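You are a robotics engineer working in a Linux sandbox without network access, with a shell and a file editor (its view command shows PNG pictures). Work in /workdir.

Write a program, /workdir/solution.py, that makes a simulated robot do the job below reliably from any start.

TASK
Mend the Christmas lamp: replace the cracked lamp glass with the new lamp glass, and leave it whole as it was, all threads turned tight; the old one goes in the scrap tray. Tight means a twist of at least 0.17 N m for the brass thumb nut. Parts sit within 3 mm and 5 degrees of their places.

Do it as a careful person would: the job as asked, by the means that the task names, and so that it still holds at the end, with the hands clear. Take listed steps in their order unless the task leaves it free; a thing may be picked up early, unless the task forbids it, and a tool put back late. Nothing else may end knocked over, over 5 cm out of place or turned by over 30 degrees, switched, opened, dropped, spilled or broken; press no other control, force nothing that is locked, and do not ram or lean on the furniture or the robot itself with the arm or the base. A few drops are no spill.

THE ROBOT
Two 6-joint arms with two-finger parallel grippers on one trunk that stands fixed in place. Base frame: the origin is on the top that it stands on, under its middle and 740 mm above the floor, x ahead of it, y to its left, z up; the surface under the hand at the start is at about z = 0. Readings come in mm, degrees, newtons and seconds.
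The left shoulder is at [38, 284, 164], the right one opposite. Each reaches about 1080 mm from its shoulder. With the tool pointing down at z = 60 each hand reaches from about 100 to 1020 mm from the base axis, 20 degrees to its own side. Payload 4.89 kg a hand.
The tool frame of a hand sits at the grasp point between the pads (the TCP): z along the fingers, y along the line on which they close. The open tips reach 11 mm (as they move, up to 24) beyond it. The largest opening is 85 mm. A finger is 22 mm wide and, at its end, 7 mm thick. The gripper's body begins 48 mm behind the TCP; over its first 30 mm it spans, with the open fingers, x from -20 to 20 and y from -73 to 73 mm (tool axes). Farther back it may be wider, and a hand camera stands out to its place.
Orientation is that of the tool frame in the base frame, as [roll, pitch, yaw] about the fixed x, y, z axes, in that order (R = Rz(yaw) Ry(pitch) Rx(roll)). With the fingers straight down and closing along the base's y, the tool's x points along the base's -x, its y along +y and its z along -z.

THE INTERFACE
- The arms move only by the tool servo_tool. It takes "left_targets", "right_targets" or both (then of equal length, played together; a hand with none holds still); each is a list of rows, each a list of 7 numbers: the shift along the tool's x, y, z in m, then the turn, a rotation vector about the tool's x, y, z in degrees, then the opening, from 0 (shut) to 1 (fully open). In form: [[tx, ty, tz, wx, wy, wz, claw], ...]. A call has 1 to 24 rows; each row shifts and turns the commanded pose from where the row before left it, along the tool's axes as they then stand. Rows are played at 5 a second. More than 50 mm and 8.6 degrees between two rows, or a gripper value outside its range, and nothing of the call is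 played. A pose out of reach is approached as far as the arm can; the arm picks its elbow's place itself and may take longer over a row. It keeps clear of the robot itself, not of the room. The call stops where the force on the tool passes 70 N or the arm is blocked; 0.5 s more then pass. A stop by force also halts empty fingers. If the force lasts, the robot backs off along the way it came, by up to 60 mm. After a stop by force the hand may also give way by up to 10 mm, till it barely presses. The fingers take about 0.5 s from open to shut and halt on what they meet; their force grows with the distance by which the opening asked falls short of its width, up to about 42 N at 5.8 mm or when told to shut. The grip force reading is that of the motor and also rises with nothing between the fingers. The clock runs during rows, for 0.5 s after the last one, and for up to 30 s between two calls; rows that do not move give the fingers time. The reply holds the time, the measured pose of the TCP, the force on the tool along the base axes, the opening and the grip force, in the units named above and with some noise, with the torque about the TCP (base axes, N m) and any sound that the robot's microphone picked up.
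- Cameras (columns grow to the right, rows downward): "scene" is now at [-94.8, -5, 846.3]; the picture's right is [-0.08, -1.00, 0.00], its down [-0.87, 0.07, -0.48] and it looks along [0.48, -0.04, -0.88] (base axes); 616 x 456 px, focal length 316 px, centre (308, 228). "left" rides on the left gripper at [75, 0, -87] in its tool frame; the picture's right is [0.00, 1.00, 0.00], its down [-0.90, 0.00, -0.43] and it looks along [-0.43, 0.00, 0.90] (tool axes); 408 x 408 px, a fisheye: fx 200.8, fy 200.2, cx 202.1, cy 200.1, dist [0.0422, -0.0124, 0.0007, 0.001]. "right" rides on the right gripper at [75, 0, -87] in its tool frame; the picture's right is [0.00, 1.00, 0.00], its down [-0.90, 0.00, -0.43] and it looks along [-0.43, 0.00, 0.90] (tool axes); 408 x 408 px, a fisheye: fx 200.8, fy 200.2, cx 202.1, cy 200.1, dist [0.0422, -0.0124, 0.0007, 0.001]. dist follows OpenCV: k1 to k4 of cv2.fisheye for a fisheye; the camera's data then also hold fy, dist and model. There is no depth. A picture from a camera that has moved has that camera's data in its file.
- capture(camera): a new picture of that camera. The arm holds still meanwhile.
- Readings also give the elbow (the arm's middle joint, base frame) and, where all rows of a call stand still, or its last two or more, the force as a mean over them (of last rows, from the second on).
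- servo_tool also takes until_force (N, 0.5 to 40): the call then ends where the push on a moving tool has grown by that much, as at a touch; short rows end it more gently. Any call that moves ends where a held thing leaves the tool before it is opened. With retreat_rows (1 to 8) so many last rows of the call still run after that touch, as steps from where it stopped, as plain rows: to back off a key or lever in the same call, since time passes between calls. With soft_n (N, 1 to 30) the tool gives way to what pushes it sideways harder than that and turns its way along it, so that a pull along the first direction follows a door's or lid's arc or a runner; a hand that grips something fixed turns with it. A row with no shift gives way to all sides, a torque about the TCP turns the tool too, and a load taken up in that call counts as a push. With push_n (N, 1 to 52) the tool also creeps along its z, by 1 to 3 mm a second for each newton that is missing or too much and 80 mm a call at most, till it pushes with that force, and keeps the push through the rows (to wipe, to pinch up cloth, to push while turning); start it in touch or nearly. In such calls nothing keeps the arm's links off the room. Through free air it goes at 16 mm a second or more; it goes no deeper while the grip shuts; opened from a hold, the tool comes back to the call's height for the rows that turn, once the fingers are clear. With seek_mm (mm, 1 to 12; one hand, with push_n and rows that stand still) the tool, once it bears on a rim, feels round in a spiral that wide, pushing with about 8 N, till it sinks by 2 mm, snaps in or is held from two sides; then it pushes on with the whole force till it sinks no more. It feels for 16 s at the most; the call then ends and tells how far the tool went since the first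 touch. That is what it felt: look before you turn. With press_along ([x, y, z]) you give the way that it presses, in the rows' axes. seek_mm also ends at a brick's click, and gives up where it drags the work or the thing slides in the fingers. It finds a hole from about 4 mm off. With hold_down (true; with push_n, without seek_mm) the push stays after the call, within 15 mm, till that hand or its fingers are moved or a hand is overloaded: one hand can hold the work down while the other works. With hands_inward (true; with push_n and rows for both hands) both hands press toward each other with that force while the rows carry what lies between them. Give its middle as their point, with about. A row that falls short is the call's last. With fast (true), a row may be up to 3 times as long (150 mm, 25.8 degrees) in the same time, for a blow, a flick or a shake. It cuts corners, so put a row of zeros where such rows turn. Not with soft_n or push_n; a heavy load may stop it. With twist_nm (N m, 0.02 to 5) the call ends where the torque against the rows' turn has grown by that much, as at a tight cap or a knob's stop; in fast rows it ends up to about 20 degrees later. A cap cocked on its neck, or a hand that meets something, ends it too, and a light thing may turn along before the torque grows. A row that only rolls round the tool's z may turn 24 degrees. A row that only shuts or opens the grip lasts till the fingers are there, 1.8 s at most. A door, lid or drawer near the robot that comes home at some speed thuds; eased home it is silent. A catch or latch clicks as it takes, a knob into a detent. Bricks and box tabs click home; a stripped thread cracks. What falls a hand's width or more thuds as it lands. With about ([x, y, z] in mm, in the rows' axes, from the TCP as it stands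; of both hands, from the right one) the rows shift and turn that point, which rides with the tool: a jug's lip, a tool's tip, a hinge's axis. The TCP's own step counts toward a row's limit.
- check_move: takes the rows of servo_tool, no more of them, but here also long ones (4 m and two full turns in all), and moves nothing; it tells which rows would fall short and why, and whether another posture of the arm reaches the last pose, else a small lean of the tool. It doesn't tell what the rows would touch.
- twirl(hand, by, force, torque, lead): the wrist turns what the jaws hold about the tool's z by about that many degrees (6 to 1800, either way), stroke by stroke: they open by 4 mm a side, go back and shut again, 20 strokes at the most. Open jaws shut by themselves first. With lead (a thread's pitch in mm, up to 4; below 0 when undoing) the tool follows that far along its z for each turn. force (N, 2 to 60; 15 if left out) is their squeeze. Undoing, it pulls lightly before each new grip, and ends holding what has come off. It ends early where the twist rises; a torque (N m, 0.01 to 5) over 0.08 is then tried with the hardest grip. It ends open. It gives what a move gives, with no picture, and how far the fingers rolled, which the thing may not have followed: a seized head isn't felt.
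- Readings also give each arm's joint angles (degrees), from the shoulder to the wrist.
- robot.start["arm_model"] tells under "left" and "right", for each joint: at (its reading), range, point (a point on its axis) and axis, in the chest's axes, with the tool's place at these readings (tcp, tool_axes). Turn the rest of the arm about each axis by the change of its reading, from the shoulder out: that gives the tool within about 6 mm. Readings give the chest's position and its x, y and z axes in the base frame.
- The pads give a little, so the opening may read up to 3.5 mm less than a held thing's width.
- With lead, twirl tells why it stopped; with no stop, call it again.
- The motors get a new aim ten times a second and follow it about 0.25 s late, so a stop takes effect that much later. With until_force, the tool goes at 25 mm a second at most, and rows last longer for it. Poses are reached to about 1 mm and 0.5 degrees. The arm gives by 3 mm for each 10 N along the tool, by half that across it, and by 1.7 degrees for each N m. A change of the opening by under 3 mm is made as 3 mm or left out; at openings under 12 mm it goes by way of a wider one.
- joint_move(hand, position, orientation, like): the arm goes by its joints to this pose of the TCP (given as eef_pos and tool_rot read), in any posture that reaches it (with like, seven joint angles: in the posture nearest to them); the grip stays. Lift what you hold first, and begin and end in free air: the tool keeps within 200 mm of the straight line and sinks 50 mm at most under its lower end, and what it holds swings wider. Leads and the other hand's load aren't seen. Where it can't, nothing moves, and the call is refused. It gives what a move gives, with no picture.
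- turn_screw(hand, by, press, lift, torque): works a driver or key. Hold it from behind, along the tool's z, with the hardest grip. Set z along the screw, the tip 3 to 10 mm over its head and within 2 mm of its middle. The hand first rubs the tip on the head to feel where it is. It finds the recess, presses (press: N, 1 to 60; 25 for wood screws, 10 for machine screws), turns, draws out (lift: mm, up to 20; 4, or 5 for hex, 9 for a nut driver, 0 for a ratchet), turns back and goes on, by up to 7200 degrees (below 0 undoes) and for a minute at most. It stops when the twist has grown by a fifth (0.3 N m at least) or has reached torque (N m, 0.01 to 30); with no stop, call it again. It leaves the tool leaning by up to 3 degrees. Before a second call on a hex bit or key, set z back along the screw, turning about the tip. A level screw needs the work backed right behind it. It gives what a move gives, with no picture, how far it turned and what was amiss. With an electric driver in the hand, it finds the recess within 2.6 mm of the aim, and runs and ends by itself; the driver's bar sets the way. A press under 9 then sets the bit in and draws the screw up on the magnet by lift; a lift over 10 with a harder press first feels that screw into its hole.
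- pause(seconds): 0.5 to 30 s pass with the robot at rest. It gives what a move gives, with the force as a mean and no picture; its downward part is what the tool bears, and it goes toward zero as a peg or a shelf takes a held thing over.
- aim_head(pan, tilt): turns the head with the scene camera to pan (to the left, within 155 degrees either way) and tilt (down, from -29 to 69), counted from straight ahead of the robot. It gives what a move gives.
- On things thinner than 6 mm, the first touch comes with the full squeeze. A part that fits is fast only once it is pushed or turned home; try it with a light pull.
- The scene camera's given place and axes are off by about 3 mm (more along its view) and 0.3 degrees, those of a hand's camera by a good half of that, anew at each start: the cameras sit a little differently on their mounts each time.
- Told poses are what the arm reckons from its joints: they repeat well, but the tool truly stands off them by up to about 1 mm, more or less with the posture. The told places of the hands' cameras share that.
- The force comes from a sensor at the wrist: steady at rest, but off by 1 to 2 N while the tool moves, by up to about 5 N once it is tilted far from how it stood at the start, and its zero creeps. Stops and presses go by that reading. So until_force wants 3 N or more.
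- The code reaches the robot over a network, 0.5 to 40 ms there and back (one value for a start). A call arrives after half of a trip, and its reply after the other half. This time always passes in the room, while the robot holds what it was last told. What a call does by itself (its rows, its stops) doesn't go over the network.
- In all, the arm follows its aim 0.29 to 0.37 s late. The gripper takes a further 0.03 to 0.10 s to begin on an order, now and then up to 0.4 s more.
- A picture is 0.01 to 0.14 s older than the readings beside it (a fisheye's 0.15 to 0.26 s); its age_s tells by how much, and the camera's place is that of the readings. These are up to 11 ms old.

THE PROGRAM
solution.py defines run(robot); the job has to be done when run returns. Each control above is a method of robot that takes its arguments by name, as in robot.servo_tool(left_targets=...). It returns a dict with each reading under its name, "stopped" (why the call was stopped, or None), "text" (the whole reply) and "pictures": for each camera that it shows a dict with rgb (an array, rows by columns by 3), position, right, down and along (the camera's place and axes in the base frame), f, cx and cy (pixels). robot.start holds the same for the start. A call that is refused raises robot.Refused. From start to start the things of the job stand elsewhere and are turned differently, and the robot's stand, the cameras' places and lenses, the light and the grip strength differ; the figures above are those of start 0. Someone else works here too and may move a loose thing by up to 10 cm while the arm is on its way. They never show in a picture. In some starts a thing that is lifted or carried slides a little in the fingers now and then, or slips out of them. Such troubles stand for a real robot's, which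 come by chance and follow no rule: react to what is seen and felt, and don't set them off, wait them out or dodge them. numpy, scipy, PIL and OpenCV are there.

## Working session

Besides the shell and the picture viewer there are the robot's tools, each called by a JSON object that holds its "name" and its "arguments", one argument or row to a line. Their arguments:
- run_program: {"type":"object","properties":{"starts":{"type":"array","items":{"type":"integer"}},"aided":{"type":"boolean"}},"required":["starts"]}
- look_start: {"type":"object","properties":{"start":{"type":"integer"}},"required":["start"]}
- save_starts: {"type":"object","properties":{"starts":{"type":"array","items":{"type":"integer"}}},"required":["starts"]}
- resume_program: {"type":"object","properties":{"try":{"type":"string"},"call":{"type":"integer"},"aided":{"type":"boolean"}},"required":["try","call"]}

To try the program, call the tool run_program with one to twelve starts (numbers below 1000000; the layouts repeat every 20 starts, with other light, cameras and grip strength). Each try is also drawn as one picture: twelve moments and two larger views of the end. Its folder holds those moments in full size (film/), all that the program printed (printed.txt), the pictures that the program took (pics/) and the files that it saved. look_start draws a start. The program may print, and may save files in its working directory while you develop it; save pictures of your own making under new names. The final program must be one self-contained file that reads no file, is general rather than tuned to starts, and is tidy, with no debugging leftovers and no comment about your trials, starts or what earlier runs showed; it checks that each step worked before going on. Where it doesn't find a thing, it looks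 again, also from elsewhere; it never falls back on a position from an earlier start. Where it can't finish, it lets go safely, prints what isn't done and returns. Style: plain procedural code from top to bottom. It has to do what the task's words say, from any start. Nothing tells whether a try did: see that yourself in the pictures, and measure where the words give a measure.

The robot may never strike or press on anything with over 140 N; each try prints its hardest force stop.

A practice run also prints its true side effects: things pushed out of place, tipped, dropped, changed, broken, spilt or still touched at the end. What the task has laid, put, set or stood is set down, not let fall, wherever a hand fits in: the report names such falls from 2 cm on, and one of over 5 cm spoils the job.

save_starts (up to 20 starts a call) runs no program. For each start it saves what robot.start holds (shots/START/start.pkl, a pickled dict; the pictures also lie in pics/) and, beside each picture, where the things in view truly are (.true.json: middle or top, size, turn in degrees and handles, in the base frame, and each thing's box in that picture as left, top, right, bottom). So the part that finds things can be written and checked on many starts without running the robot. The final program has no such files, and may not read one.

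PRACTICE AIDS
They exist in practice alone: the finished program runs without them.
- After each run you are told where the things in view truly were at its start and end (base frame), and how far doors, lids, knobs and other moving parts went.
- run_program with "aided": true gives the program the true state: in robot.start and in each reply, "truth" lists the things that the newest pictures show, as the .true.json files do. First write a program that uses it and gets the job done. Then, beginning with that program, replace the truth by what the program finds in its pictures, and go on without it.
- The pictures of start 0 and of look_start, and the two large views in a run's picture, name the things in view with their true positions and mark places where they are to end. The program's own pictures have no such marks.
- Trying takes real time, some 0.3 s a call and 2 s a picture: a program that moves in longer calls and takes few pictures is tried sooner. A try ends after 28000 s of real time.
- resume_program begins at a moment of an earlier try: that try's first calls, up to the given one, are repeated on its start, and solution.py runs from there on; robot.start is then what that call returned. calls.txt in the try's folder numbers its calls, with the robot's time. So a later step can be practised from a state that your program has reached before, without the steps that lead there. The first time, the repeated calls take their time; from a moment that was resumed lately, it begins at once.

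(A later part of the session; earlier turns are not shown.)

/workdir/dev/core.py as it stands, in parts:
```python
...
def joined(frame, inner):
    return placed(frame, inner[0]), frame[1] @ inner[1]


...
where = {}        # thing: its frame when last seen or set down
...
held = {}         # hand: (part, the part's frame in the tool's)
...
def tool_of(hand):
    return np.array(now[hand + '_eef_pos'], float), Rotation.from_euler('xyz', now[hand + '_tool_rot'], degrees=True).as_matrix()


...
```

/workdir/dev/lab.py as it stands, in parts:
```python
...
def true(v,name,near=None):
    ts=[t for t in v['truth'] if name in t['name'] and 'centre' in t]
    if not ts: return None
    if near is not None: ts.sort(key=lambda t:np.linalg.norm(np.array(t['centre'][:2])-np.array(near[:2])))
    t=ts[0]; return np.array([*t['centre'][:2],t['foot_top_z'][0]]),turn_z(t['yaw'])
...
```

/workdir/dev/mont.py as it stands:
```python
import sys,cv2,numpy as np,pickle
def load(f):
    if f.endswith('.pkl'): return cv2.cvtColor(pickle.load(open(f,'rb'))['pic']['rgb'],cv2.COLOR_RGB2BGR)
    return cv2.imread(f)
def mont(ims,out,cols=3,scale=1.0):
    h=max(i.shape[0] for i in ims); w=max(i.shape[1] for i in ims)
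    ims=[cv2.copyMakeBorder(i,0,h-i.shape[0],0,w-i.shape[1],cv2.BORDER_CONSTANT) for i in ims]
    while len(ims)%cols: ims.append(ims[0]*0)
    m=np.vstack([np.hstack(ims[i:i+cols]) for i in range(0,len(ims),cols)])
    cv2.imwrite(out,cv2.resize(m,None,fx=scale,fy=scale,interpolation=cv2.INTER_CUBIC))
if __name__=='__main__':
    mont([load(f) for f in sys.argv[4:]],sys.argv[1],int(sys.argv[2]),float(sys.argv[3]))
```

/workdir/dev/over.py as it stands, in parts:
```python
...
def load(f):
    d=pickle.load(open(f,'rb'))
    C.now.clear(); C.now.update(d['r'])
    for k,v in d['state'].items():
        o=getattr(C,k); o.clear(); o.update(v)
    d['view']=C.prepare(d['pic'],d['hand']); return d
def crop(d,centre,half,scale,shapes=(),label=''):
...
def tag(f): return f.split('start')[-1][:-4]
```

```bash
cd /workdir && for s in 12 13 14 16 17 18 19; do echo == $s; grep -A3 "TEXT\|! " runs/014_start$s/log.txt | grep -v "pic \|spot tray" | cut -c1-220; awk '/> put_on_lamp/{on=1} /> transfer|> take/{on=0} on&&/lower|locate/' runs/014_start$s/log.txt | cut -c1-130; done
```

```text
== 12
  318      lower over 0.2 off [0.1 0.5] at [265.1 -20.  111.6] F [0.6, 0.5, -0.2] T [-0.1, 0.06, 0.02]
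  322      locate new glass [265.  -19.9  31. ] moved [ 0.1 -0.   0. ] yaw 0.0 tilt 0.0 q[0.84, 0.92] err [ 0.   0.1 -0.5] yaw 0.0
  360      lower over -0.2 off [0.  0.2] at [265.3 -20.1 161.9] F [-0.4, 0.8, 0.6] T [-0.12, -0.07, -0.01]
  363      locate roof [264.6 -20.2 116. ] moved [-0.1 -0.1  0. ] yaw -0.4 tilt 0.0 q[0.93, 0.9] err [-0.4 -0.2 -0.5] yaw -0.4 tti
  391      lower over 0.1 off [-0.3 -0.2] at [264.2 -71.1 155.1] F [0.0, -1.3, -0.4] T [-0.01, 0.02, 0.02]
  479      lower over 0.2 off [ 0.2 -0. ] at [264.7  29.2 155.1] F [-0.4, -0.2, 1.0] T [-0.03, 0.01, 0.0]
== 13
  360      TEXT ['stopped in row 4 (right hand): the held thing left the tool; the commanded pose is now the measured one'] [362.8, 458.8, 351.5] [442.3, -58.4, 168.0]
  363      ! put_on_lamp Dropped('roof')
  363    > take right roof
  366      spot roof True [442.6 -58.5   9. ] yaw 92.1 tilt 0.0 q[1.0, 1.0] err [-0.4 -1.5 -0.5] yaw 0.1 ttilt 0
--
  377      TEXT ['stopped in row 4 (right hand): the held thing left the tool; the commanded pose is now the measured one'] [362.8, 458.8, 351.5] [442.5, -57.8, 176.5]
  380      ! put_on_lamp Dropped('roof')
  380    > take right roof
  382      spot roof True [443.3 -57.3   9. ] yaw 92.3 tilt 0.0 q[1.0, 1.0] err [ 0.3 -1.3 -0.5] yaw 0.3 ttilt 0
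  336      lower over -0.2 off [-0.1  0.2] at [314.8 -19.3 112.8] F [0.7, -0.7, -0.4] T [0.07, 0.0, 0.01]
  340      locate new glass [314.8 -19.7  31. ] moved [-0.1  0.4  0. ] yaw 0.0 tilt 0.0 q[0.84, 0.89] err [-0.2 -0.7 -0.5] yaw 0.0
  414      lower over -0.1 off [0.3 0.5] at [315.2 -20.9 162.2] F [-0.1, -0.6, 0.4] T [0.09, -0.01, 0.01]
  417      locate roof [314.9 -21.4 116. ] moved [ 0.2 -0.1  0. ] yaw -0.5 tilt 0.0 q[0.93, 0.93] err [-0.1 -1.4 -0.5] yaw -0.6 tt
  444      lower over 4.2 off [-0.1 -0.3] at [314.7 -72.6 159.3] F [0.1, -1.0, 0.8] T [0.14, 0.0, -0.01]
  453      lower over 0.0 off [-0.4 -0.5] at [314.4 -71.7 155.1] F [-0.3, -0.4, 1.0] T [0.04, -0.02, 0.0]
  563      lower over 0.1 off [-0.5 -0.3] at [314.   29.1 155.7] F [-0.1, -0.5, 1.2] T [0.05, 0.02, -0.02]
== 14
  359      TEXT ['heard: thud', 'stopped in row 4 (right hand): the held thing left the tool; the commanded pose is now the measured one'] [362.0, 459.5, 349.2] [394.7, -16.3, 197.3]
  363      ! put_on_lamp Dropped('roof')
  363    > take right roof
  365      spot roof True [394.4 -15.9   9. ] yaw 90.2 tilt 0.0 q[0.99, 1.0] err [ 0.4  0.1 -0.5] yaw 0.2 ttilt 0
  331      lower over 0.1 off [-0.  -0.2] at [264.5  29.4 115.4] F [0.3, -0.5, 0.0] T [-0.02, 0.0, -0.01]
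  334      locate new glass [264.2  30.4  31. ] moved [-0.3  0.1  0. ] yaw 0.0 tilt 0.0 q[0.86, 0.92] err [ 0.2  0.4 -0.5] yaw 0.0
  390      lower over 0.3 off [0.2 0.4] at [265.   30.4 165.5] F [-0.6, 0.7, 1.2] T [-0.13, -0.09, 0.01]
  393      locate roof [265.3  30.3 116. ] moved [0.4 0.1 0. ] yaw -0.2 tilt 0.0 q[0.94, 0.93] err [ 0.3  0.3 -0.5] yaw -0.1 ttilt
  424      lower over 0.1 off [-0.2 -0.2] at [264.8 -20.5 155.2] F [0.0, 0.2, 0.2] T [-0.05, -0.01, -0.01]
  521      lower over 0.0 off [0.4 0.1] at [264.9  79.7 154.8] F [-0.9, 0.5, 0.9] T [-0.12, -0.05, 0.02]
== 16
  335      lower over 0.3 off [0.2 0. ] at [315.7 -19.2 113.1] F [0.0, -0.9, 1.3] T [0.11, -0.08, -0.01]
  338      locate new glass [315.7 -19.1  31. ] moved [0.3 0.2 0. ] yaw 0.0 tilt 0.0 q[0.82, 0.84] err [ 0.7  0.9 -0.5] yaw 0.0 tt
  384      lower over 9.5 off [-0.1  0.2] at [315.5 -19.8 171.2] F [0.0, 0.5, -1.4] T [-0.07, -0.01, 0.0]
  396      lower over 5.4 off [0.7 0. ] at [316.5 -19.2 170. ] F [0.4, -0.2, 0.5] T [0.05, 0.04, 0.0]
  408      lower over 5.0 off [0.2 0.3] at [315.1 -19.4 169.6] F [0.0, 0.2, 1.2] T [-0.1, 0.01, 0.01]
  420      lower over 4.3 off [0.4 0. ] at [315.2 -20.8 168.9] F [1.0, 1.1, -0.9] T [-0.02, -0.01, -0.04]
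  430      lower over 5.5 off [0.1 0.1] at [315.8 -21.3 170.1] F [0.2, 1.3, 1.0] T [-0.05, 0.01, 0.01]
  438      lower over 5.0 off [-0.2  0.6] at [316.6 -20.3 169.6] F [0.5, 0.2, 0.6] T [-0.03, 0.0, 0.0]
  451      lower over 0.5 off [-0.6  0.1] at [316.5 -19.4 165.1] F [-0.4, 0.2, 0.8] T [0.04, 0.0, 0.03]
  454      locate roof [315.6 -19.5 116. ] moved [0.2 0.8 0. ] yaw -0.1 tilt 0.0 q[0.99, 1.0] err [ 0.6 -0.5 -0.5] yaw -0.2 ttilt 
  486      lower over 0.5 off [ 0.1 -0.2] at [314.7 -70.5 155.7] F [-0.3, -0.1, 0.8] T [0.0, -0.04, 0.02]
  581      lower over 0.3 off [-0.2 -0. ] at [315.1  29.9 154.9] F [0.3, 0.1, 0.6] T [0.01, 0.11, 0.03]
== 17
  318      lower over -0.0 off [0.2 0. ] at [264.7  30.2 112.1] F [0.2, 0.6, -0.1] T [-0.13, 0.08, 0.0]
  321      locate new glass [264.8  30.4  29.8] moved [ 0.   0.3 -1.2] yaw 0.0 tilt 0.5 q[0.78, 0.93] err [-1.1  0.1 -1.7] yaw 0.0
  369      lower over -0.1 off [0.5 0.2] at [265.1  30.2 162.1] F [-0.5, -0.6, 1.1] T [0.05, -0.04, 0.01]
  372      locate roof [264.9  30.7 116. ] moved [0.4 0.7 0. ] yaw 0.1 tilt 0.0 q[0.98, 0.99] err [-1.1  0.7 -0.5] yaw 0.1 ttilt 0
  396      lower over 0.1 off [-0.2 -0.2] at [264.  -20.2 155. ] F [-0.2, -0.7, 1.3] T [0.05, -0.01, 0.03]
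  490      lower over -0.2 off [-0.3 -0.1] at [264.6  80.2 154.8] F [-0.6, -1.7, 1.9] T [0.15, 0.02, 0.01]
== 18
  344      lower over 0.0 off [ 0.1 -0.7] at [315.  -71.2 112.4] F [0.3, 0.2, 1.8] T [-0.07, 0.01, -0.01]
  347      locate new glass [315.  -70.9  31. ] moved [ 0.3 -1.   0. ] yaw 0.0 tilt 0.0 q[0.88, 0.94] err [ 0.   0.1 -0.5] yaw 0.0
  384      lower over 0.0 off [0.2 0.5] at [314.7 -69.2 162.2] F [0.0, 0.3, -0.4] T [-0.03, -0.06, 0.03]
  387      locate roof [314.9 -69.4 116. ] moved [-0.   0.7  0. ] yaw -0.3 tilt 0.0 q[0.94, 0.93] err [-0.1 -0.4 -0.5] yaw -0.4 tt
  421      lower over -0.0 off [-0.3 -0. ] at [ 314.6 -120.4  155.3] F [0.0, 0.2, 0.4] T [-0.07, 0.03, 0.02]
  520      lower over 1.1 off [-0.2  0.5] at [315.  -19.3 155.9] F [0.5, -0.6, -0.8] T [-0.05, 0.22, 0.01]
== 19
  323      lower over -0.5 off [ 0.5 -0.5] at [315.   28.6 109.8] F [0.3, -0.1, 0.0] T [0.01, 0.03, 0.02]
  326      locate new glass [315.1  29.7  29.7] moved [ 0.2 -0.4 -1.3] yaw -0.0 tilt 0.5 q[0.79, 0.91] err [-0.  -0.7 -1.8] yaw 0.
  360      lower over 0.2 off [0.1 0.7] at [314.7  30.3 162.2] F [1.4, 1.4, 0.2] T [-0.23, 0.19, 0.01]
  363      locate roof [315.2  30.2 116. ] moved [0.1 0.5 0. ] yaw 0.1 tilt 0.0 q[0.93, 0.95] err [ 0.2 -0.8 -0.5] yaw 0.2 ttilt 0
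  393      lower over -0.0 off [ 0.3 -0.8] at [315.4 -21.2 155.2] F [0.6, 0.4, 0.6] T [-0.1, 0.18, 0.0]
  491      lower over 4.1 off [-0.3 -0.7] at [314.7  76.5 160.1] F [0.6, 0.1, 1.0] T [-0.04, 0.07, 0.01]
  501      lower over 0.0 off [-0.1  0.3] at [315.   78.7 156. ] F [0.0, 1.0, -0.1] T [-0.12, -0.01, 0.0]
```

```bash
cd /workdir && sed -n '/transfer right first nut/,/transfer right second/p' runs/014_start15/log.txt | head -60 | grep -v "spot tray\|spot new" | cut -c1-240; grep -n -B6 -A3 "left the tool" runs/014_start15/calls.txt runs/014_start14/calls.txt runs/014_start13/calls.txt | cut -c1-260; ls runs/014_start15 | tr '\n' ' '
```

```text
   39  > transfer right first nut
   39    > take right first nut
   46      pic 008 right
   46      spot lamp True [314.6 -20.2   9. ] yaw 89.9 tilt 0.0 q[1.0] err [-0.4 -0.2  0. ] yaw -0.1 ttilt 0
   50      pic 009 right
   50      locate first nut [315.1 -70.2 121. ] moved [0.5 0.  0. ] yaw 0.0 tilt 0.0 q[1.0, 1.0] err [ 0.1 -0.2  0.5] yaw 0.0 ttilt 0
   57      lower over 0.4 off [ 0.5 -0.8] at [315.6 -71.  149.4] F [0.4, -0.2, 0.1] T [0.04, 0.07, 0.02]
   60      pic 010 right
   60      see_hold 0.69 hold [-1.  -0.1 28.5] tilt 0.5 q[0.93, 0.96] err [0.5 0.4 0.5] yaw 0.0 ttilt 0
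   60    > unscrew right
   62      wind_back [315.6 -70.4 148.1] F [-0.2, 0.4, -0.4]
   73      wind_back [315.2 -70.3 150.8] F [0.8, 0.6, -0.5]
   82      wind_back [315.4 -70.4 152.1] F [0.2, 0.5, -0.8]
   90      wind_back [315.4 -70.3 151.5] F [0.1, 0.2, 0.0]
   98      wind_back [315.2 -70.3 152. ] F [0.0, 0.2, -0.5]
  106      wind_back [315.2 -70.4 153.8] F [-0.4, 0.6, 0.0]
  113      wind_back [315.3 -70.2 155. ] F [0.6, -0.1, -0.5]
  120    > put_aside right
  121      TEXT ['heard: thud', 'stopped in row 4 (right hand): the held thing left the tool; the commanded pose is now the measured one'] [359.1, 459.7, 350.9] [375.8, 41.6, 202.6]
  124      ! put_aside Dropped('first nut')
  124    > take right first nut
  126      pic 011 right
  126      spot first nut True [429.9   7.1   9. ] yaw -165.1 tilt 0.0 q[0.09, 0.09, 1.0, 1.0] err [-0.1  0.1 -0.5] yaw 0.0 ttilt 180
  128      pic 012 right
  128      spot first nut True [430.7   7.3   9. ] yaw -165.1 tilt 0.0 q[1.0, 1.0] err [ 0.7  0.3 -0.5] yaw 0.0 ttilt 180
  132      pic 013 right
  132      locate first nut [430.6   7.1   9. ] moved [-0.1 -0.1  0. ] yaw 0.0 tilt 0.0 q[0.57, 0.65] err [ 0.6  0.1 -0.5] yaw 0.0 ttilt 180
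  136      lower over 0.4 off [-0.4  0.1] at [430.2   7.2  37.4] F [-0.6, -0.1, 0.0] T [0.02, -0.09, 0.0]
  138      pic 014 right
  138      see_hold 0.85 hold [-0.4 -0.  28.3] tilt 0.4 q[0.62, 0.62] err [-0.3  0.3 -0.5] yaw 0.0 ttilt 180
  138    > put_aside right
  142      pic 015 right
  146      pic 016 right
  146      see_hold inf hold [-0.4 -0.  28.3] tilt 0.4 q[0.52, 0.46] err [-0.2 -0.4 -0.4] yaw 0.0 ttilt 180
  149      lower over -0.1 off [-0.5  0.5] at [448.1  61.   37.2] F [0.3, 0.3, 0.0] T [-0.02, 0.05, 0.01]
  151  > transfer right second nut
  390  > transfer right first nut
  390    > take right first nut
  392      pic 048 right
  392      spot first nut True [448.3  61.    7.4] yaw -165.0 tilt 1.6 q[1.0, 1.0] err [ 0.3  0.2 -2.1] yaw 0.0 ttilt 180
  392      spot second nut True [418.  121.4   9. ] yaw -165.2 tilt 0.0 q[1.0, 1.0] err [ 1.   0.4 -0.5] yaw 0.0 ttilt 0
  392      spot cracked glass True [ 372.  -242.5   13. ] yaw 90.2 tilt 0.0 q[0.76, 0.71] err [-0.  -1.5 -0.5] yaw 0.0 ttilt 0
  396      pic 049 right
  396      locate first nut [448.3  60.9   7.4] moved [-0.  -0.1  0. ] yaw 0.0 tilt 1.6 q[0.59, 0.68] err [ 0.2  0.1 -2.1] yaw 0.0 ttilt 180
  400      lower over 0.0 off [0.1 0. ] at [448.3  61.7  35.4] F [-0.1, 0.8, 0.1] T [-0.1, -0.01, 0.0]
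  402      pic 050 right
  402      see_hold 2.30 hold [-2.2  0.2 27.9] tilt 1.6 q[0.59, 0.59] err [-2.  -0.3 -2.1] yaw 0.0 ttilt 180
  402    > put_on_lamp right
  407      pic 051 right
  407      spot lamp True [315.3 -19.8   9. ] yaw 89.8 tilt 0.0 q[0.94] err [0.3 0.2 0. ] yaw -0.2 ttilt 0
  410      pic 052 right
  410      see_hold 0.11 hold [-2.3  0.2 27.9] tilt 1.6 q[0.56, 0.61] err [-1.6  1.2 -1.5] yaw 0.0 ttilt 180
  418      lower over 2.2 off [0.4 0.5] at [317.2 -70.8 157.1] F [-0.3, 0.1, 0.0] T [0.01, -0.04, 0.0]
000_calibrate_find.pkl 001_mend_calibrate.pkl 002_mend_calibrate.pkl 003_mend_calibrate.pkl 004_calibrate_find.pkl 005_mend_calibrate.pkl 006_mend_calibrate.pkl 007_mend_calibrate.pkl 008_take_find.pkl 009_transfer_take.pkl 010_take_see_hold.pkl 011_take_find.pkl 012_take_find.pkl 013_transfer_take.pkl 014_take_see_hold.pkl 015_transfer_put_aside.pkl 016_set_down_see_hold.pkl 017_take_find.pkl 018_transfer_take.pkl 019_take_see_hold.pkl 020_transfer_put_aside.pkl 021_set_down_see_hold.pkl 022_take_find.pkl 023_transfer_take.pkl 024_take_see_hold.pkl 025_transfer_put_aside.pkl 026_set_down_see_hold.pkl 027_take_find.pkl 028_transfer_take.pkl 029_take_see_hold.pkl 030_put_in_tray_find.pkl 031_set_down_see_hold.pkl 032_put_in_tray_find.pkl 033_take_find.pkl 034_transfer_take.pkl 035_take_find.pkl 036_take_find.pkl 037_transfer_take.pkl 038_take_see_hold.pkl 039_put_on_lamp_find.pkl 040_put_on_lamp_see_hold.pkl 041_transfer_put_on_lamp.pkl 042_take_find.pkl 043_transfer_take.pkl 044_take_see_hold.pkl 045_put_on_lamp_find.pkl 046_put_on_lamp_see_hold.pkl 047_transfer_put_on_lamp.pkl 048_take_find.pkl 049_transfer_take.pkl 050_take_see_hold.pkl 051_put_on_lamp_find.pkl 052_put_on_lamp_see_hold.pkl 053_put_on_lamp_see_hold.pkl 054_put_on_lamp_see_hold.pkl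 calls.txt film film.png log.txt pics printed.txt solution.py 
```

```bash
cd /workdir && sed -n '/transfer right roof/,$p' runs/014_start16/log.txt | awk '/transfer right roof/{n++} n==2' | grep -v "spot tray\|spot cracked\|wind_back\|twist_of\|spot [a-z]* nut" | head -50 | cut -c1-200; echo; for s in 13 19; do awk '/> put_on_lamp/{on=1} /> transfer|> take/{on=0} on&&/spot lamp|see_hold/' runs/014_start$s/log.txt | cut -c1-170; done
```

```text
  343  > transfer right roof
  343    > take right roof
  347      pic 035 right
  347      spot roof True [434.  -79.9   9. ] yaw 85.8 tilt 0.0 q[1.0, 1.0] err [-0.  -0.9 -0.5] yaw -0.2 ttilt 0
  354      pic 036 right
  354      locate roof [434.  -79.8   9. ] moved [0. 0. 0.] yaw -0.0 tilt 0.0 q[0.1, 0.12] err [ 14.  -51.8  -0.5] yaw -0.2 ttilt 0
  358      pic 037 right
  358      spot roof True [420.4 -28.9   9. ] yaw 85.5 tilt 0.0 q[0.1, 0.12, 1.0, 1.0] err [ 0.4 -0.9 -0.5] yaw -0.5 ttilt 0
  360      pic 038 right
  360      spot roof True [420.6 -28.9   9. ] yaw 85.5 tilt 0.0 q[1.0, 0.99] err [ 0.6 -0.9 -0.5] yaw -0.5 ttilt 0
  363      pic 039 right
  363      locate roof [420.6 -29.    9. ] moved [-0.  -0.1  0. ] yaw 0.0 tilt 0.0 q[0.99, 0.98] err [ 0.6 -1.  -0.5] yaw -0.4 ttilt 0
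  368      lower over -0.3 off [0.1 0.2] at [420.7 -28.8  54.7] F [0.1, -0.3, 0.1] T [0.06, 0.02, 0.02]
  371      pic 040 right
  371      see_hold 0.04 hold [-0.   0.3 45.7] tilt 0.2 q[1.0, 1.0] err [ 0.6  0.  -0.5] yaw -0.6 ttilt 0
  371    > put_on_lamp right
  375      pic 041 right
  375      spot lamp True [315.4 -20.3   9. ] yaw 89.9 tilt 0.0 q[0.92] err [ 0.4 -0.3  0. ] yaw -0.1 ttilt 0
  378      pic 042 right
  378      see_hold 0.16 hold [-0.2  0.3 45.7] tilt 0.2 q[0.96, 0.92] err [0.5 0.3 0.4] yaw 0.0 ttilt 0
  384      lower over 9.5 off [-0.1  0.2] at [315.5 -19.8 171.2] F [0.0, 0.5, -1.4] T [-0.07, -0.01, 0.0]
  386      pic 043 right
  386      see_hold 2.93 hold [-0.4 -0.1 48.6] tilt 0.9 q[0.62, 0.95] err [ 0.3 -0.5  0.2] yaw -0.3 ttilt 0
  396      lower over 5.4 off [0.7 0. ] at [316.5 -19.2 170. ] F [0.4, -0.2, 0.5] T [0.05, 0.04, 0.0]
  398      pic 044 right
  398      see_hold 0.11 hold [-0.5 -0.  48.6] tilt 0.9 q[0.95, 0.94] err [ 0.9 -0.3 -0.1] yaw 0.1 ttilt 0
  408      lower over 5.0 off [0.2 0.3] at [315.1 -19.4 169.6] F [0.0, 0.2, 1.2] T [-0.1, 0.01, 0.01]
  410      pic 045 right
  410      see_hold 0.12 hold [-0.4 -0.  48.6] tilt 0.9 q[0.94, 0.95] err [ 0.9 -0.3  0.5] yaw -0.4 ttilt 0
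  420      lower over 4.3 off [0.4 0. ] at [315.2 -20.8 168.9] F [1.0, 1.1, -0.9] T [-0.02, -0.01, -0.04]
  422      pic 046 right
  422      see_hold 0.06 hold [-0.3 -0.  48.6] tilt 0.9 q[0.97, 0.98] err [0.2 0.4 0.5] yaw -0.2 ttilt 0
  430      lower over 5.5 off [0.1 0.1] at [315.8 -21.3 170.1] F [0.2, 1.3, 1.0] T [-0.05, 0.01, 0.01]
  432      pic 047 right
  432      see_hold 0.10 hold [-0.4 -0.1 48.6] tilt 0.9 q[0.97, 0.94] err [ 0.4 -0.5  0.1] yaw 0.5 ttilt 0
  438      lower over 5.0 off [-0.2  0.6] at [316.6 -20.3 169.6] F [0.5, 0.2, 0.6] T [-0.03, 0.0, 0.0]
  440      pic 048 right
  440      see_hold 0.49 hold [-0.8  0.2 48.6] tilt 0.9 q[0.89, 0.92] err [ 1.  -0.6  0.7] yaw 0.2 ttilt 1
  451      lower over 0.5 off [-0.6  0.1] at [316.5 -19.4 165.1] F [-0.4, 0.2, 0.8] T [0.04, 0.0, 0.03]
  454      pic 049 right
  454      locate roof [315.6 -19.5 116. ] moved [0.2 0.8 0. ] yaw -0.1 tilt 0.0 q[0.99, 1.0] err [ 0.6 -0.5 -0.5] yaw -0.2 ttilt 0
  454  > transfer right first nut
  454    > take right first nut
  457      pic 050 right
  461      pic 051 right
  461      locate first nut [442.3  79.8   9. ] moved [-0.1 -0.1  0. ] yaw 0.0 tilt 0.0 q[1.0, 1.0] err [ 0.3 -0.2 -0.5] yaw 0.0 ttilt 0
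  467      lower over 0.2 off [-0.5 -0.6] at [441.8  79.2  37.2] F [0.4, 0.2, 1.0] T [-0.02, 0.08, 0.01]
  469      pic 052 right
  469      see_hold 0.59 hold [ 0.1 -0.1 28.2] tilt 0.3 q[1.0, 1.0] err [ 0.1  0.3 -0.5] yaw 0.0 ttilt 0
  469    > put_on_lamp right

  324      spot lamp True [314.9 -20.1   9. ] yaw 90.0 tilt 0.0 q[0.95] err [-0.1 -0.1  0. ] yaw 0.0 ttilt 0
  327      see_hold 0.05 hold [-0.5 -0.2 82. ] tilt 0.1 q[0.77, 0.85] err [-0.  -0.  -0.4] yaw 0.0 ttilt 0
  400      spot lamp True [314.7 -21.3   9. ] yaw 89.8 tilt 0.0 q[0.92] err [-0.3 -1.3  0. ] yaw -0.2 ttilt 0
  403      see_hold 0.26 hold [-0.3 -0.2 46.3] tilt 0.5 q[0.93, 0.99] err [-0.4 -0.2  0.1] yaw 0.0 ttilt 0
  436      spot lamp True [314.6 -21.4   9. ] yaw 89.6 tilt 0.0 q[0.96] err [-0.4 -1.4  0. ] yaw -0.4 ttilt 0
  440      see_hold 0.27 hold [-1.   0.1 28.1] tilt 0.1 q[1.0, 1.0] err [-0.2 -0.   0. ] yaw 0.0 ttilt 0
  446      see_hold 0.02 hold [-1.   0.1 28.1] tilt 0.1 q[1.0, 1.0] err [-1.  -0.1  0.4] yaw 0.0 ttilt 0
  551      spot lamp True [314.4 -21.2   9. ] yaw 89.2 tilt 0.0 q[1.0] err [-0.6 -0.2  0. ] yaw -0.8 ttilt 0
  554      see_hold 0.14 hold [-0.8  0.2 28.6] tilt 0.3 q[1.0, 1.0] err [ 0.2 -0.9 -0.4] yaw 0.0 ttilt 0
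  640  spot lamp True [314.1 -20.8   9. ] yaw 89.4 tilt 0.0 q[1.0] err [-0.9 -0.8  0. ] yaw -0.6 ttilt 0
  311      spot lamp True [314.9  30.1   9. ] yaw 90.3 tilt 0.0 q[0.93] err [-0.1  0.1  0. ] yaw 0.3 ttilt 0
  314      see_hold 0.14 hold [ 0.8  0.7 79.3] tilt 0.8 q[0.82, 0.81] err [ 0.1 -0.5 -0.8] yaw 0.0 ttilt 0
  351      spot lamp True [315.   29.7   9. ] yaw 90.1 tilt 0.0 q[0.9] err [ 0.  -0.3  0. ] yaw 0.1 ttilt 0
  353      see_hold 0.32 hold [-0.5  0.  46. ] tilt 0.2 q[0.9, 0.9] err [-0.3 -0.8  0.2] yaw 0.2 ttilt 0
  382      spot lamp True [315.2  29.4   9. ] yaw 90.1 tilt 0.0 q[0.97] err [ 0.2 -0.6  0. ] yaw 0.1 ttilt 0
  385      see_hold 0.09 hold [-0.3  0.  28.2] tilt 0.0 q[1.0, 1.0] err [ 1.  -0.6  0.3] yaw 0.0 ttilt 1
  481      spot lamp True [315.   27.9   9. ] yaw 90.1 tilt 0.0 q[0.97] err [ 0.  -1.1  0. ] yaw 0.1 ttilt 0
  484      see_hold 0.17 hold [-0.6 -0.2 29. ] tilt 0.1 q[1.0, 1.0] err [-0.1  0.   0.1] yaw 0.0 ttilt 0
  493      see_hold 0.06 hold [-0.6 -0.1 29. ] tilt 0.1 q[1.0, 1.0] err [ 0.7  0.4 -0.5] yaw 0.0 ttilt 0
  567  spot lamp True [314.9  28.2   9. ] yaw 90.0 tilt 0.0 q[1.0] err [-0.1 -0.8  0. ] yaw -0.0 ttilt 0
```

```bash
cd /workdir && python3 - <<'E'
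import sys; sys.path.insert(0,'dev')
from over import *
ims=[]
for n,name in (('012','first nut'),('013','first nut'),('014','first nut'),('052','first nut'),('048','first nut'),('049','first nut'),('048','second nut'),('049','second nut')):
    f=glob.glob('runs/014_start15/%s*'%n)[0]; d=load(f); h=d['hand']
    fr=C.joined(C.tool_of(h),C.held[h][1]) if h in C.held else C.where[name]
    ims.append(crop(d,fr[0]+[0,0,8],24,8,[],tag(f)))
mont(ims,'pics/a.png',4,1)
print([t for t in d['truth']])
E
python3 - <<'E'
import json,glob
for s in (0,5,15):
  for f in sorted(glob.glob('/workdir/shots/%d/pics/*scene*.true.json'%s)):
    d=json.load(open(f))
    for t in (d if isinstance(d,list) else d.get('things',d)):
        if 'leaflet' in t['name'] or 'board' in t['name']: print(s,t)
import pickle
st=pickle.load(open('/workdir/shots/0/start.pkl','rb')); print(st['arm_model']['right'])
E
```

```text
[{'name': 'new lamp glass', 'centre': [315.0, -20.0, 74.0], 'size': [56.0, 56.0, 85.0], 'yaw': 119.0, 'tilt': 0, 'foot_top_z': [31.0, 116.0]}, {'name': 'lamp roof', 'centre': [315.0, -20.0, 136.0], 'size': [132.0, 65.0, 39.0], 'yaw': -90.0, 'tilt': 0, 'foot_top_z': [116.0, 155.0]}, {'name': 'brass thumb nut', 'centre': [417.0, 121.0, 17.0], 'size': [25.0, 25.0, 15.0], 'yaw': 43.0, 'tilt': 0, 'foot_top_z': [9.0, 24.0]}, {'name': 'brass thumb nut', 'centre': [448.0, 61.0, 17.0], 'size': [25.0, 25.0, 15.0], 'yaw': 89.0, 'tilt': 180, 'foot_top_z': [9.0, 24.0]}, {'name': 'cracked lamp glass', 'centre': [372.0, -241.0, 56.0], 'size': [56.0, 56.0, 85.0], 'yaw': -90.0, 'tilt': 0, 'foot_top_z': [13.0, 98.0]}, {'name': 'scrap tray', 'top': [375.0, -240.0, 13.0], 'size': [124.0, 124.0], 'yaw': -90.0}, {'name': 'grey project board', 'centre': [345.0, -20.0, 5.0], 'size': [660.0, 320.0, 9.0], 'yaw':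 -90.0, 'tilt': 0, 'foot_top_z': [0.0, 9.0]}, {'name': 'lamp foot', 'centre': [315.0, -20.0, 70.0], 'size': [148.0, 98.0, 122.0], 'yaw': -90.0, 'tilt': 0, 'foot_top_z': [9.0, 131.0]}, {'name': 'lamp leaflet', 'centre': [613.0, -25.0, 133.0], 'size': [420.0, 193.0, 265.0], 'yaw': -90.0, 'tilt': 0, 'foot_top_z': [0.0, 265.0]}, {'name': 'scrap tray', 'centre': [375.0, -240.0, 19.0], 'size': [130.0, 130.0, 20.0], 'yaw': -90.0, 'tilt': 0, 'foot_top_z': [9.0, 29.0]}]
0 {'name': 'lamp leaflet', 'centre': [610.0, -20.0, 133.0], 'size': [420.0, 193.0, 265.0], 'yaw': -90.0, 'tilt': 0, 'foot_top_z': [0.0, 265.0], 'box': [217, 88, 365, 195]}
0 {'name': 'grey project board', 'centre': [345.0, -20.0, 5.0], 'size': [660.0, 320.0, 9.0], 'yaw': -90.0, 'tilt': 0, 'foot_top_z': [0.0, 9.0], 'box': [183, 186, 422, 297]}
5 {'name': 'lamp leaflet', 'centre': [616.0, -23.0, 133.0], 'size': [420.0, 193.0, 265.0], 'yaw': -90.0, 'tilt': 0, 'foot_top_z': [0.0, 265.0], 'box': [242, 105, 382, 198]}
5 {'name': 'grey project board', 'centre': [345.0, -20.0, 5.0], 'size': [660.0, 320.0, 9.0], 'yaw': -90.0, 'tilt': 0, 'foot_top_z': [0.0, 9.0], 'box': [199, 200, 424, 291]}
15 {'name': 'lamp leaflet', 'centre': [613.0, -25.0, 133.0], 'size': [420.0, 193.0, 265.0], 'yaw': -90.0, 'tilt': 0, 'foot_top_z': [0.0, 265.0], 'box': [239, 91, 385, 189]}
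15 {'name': 'grey project board', 'centre': [345.0, -20.0, 5.0], 'size': [660.0, 320.0, 9.0], 'yaw': -90.0, 'tilt': 0, 'foot_top_z': [0.0, 9.0], 'box': [198, 189, 429, 286]}
{'at': [4.87, -4.66, 0.0, 99.06, 94.39, 89.94, 4.82], 'range': [[-170.0, 170.0], [-95.0, 112.0], [0.0, 0.0], [2.0, 164.0], [-66.0, 273.0], [-170.0, 170.0], [-175.0, 175.0]], 'point': [[60.0, -420.0, 0.0], [48.3, -282.5, 0.0], [48.3, -282.5, 0.0], [25.0, -416.0, 423.6], [414.4, -382.7, 393.6], [403.6, -256.2, 393.6], [503.3, -247.6, 293.6]], 'axis': [[0.0, 0.0, 1.0], [-0.085, 0.9964, 0.0], [0.0, 0.0, 0.0], [-0.085, 0.9964, 0.0], [0.085, -0.9964, 0.0], [-0.9964, -0.085, 0.0001], [-0.0002, 0.001, -1.0]], 'slides': [False, False, False, False, False, False, False], 'tcp': [503.2, -247.5, 151.5], 'tool_axes': [[-1.0, -0.001, 0.0002], [-0.001, 1.0, 0.001], [-0.0002, 0.001, -1.0]]}
```

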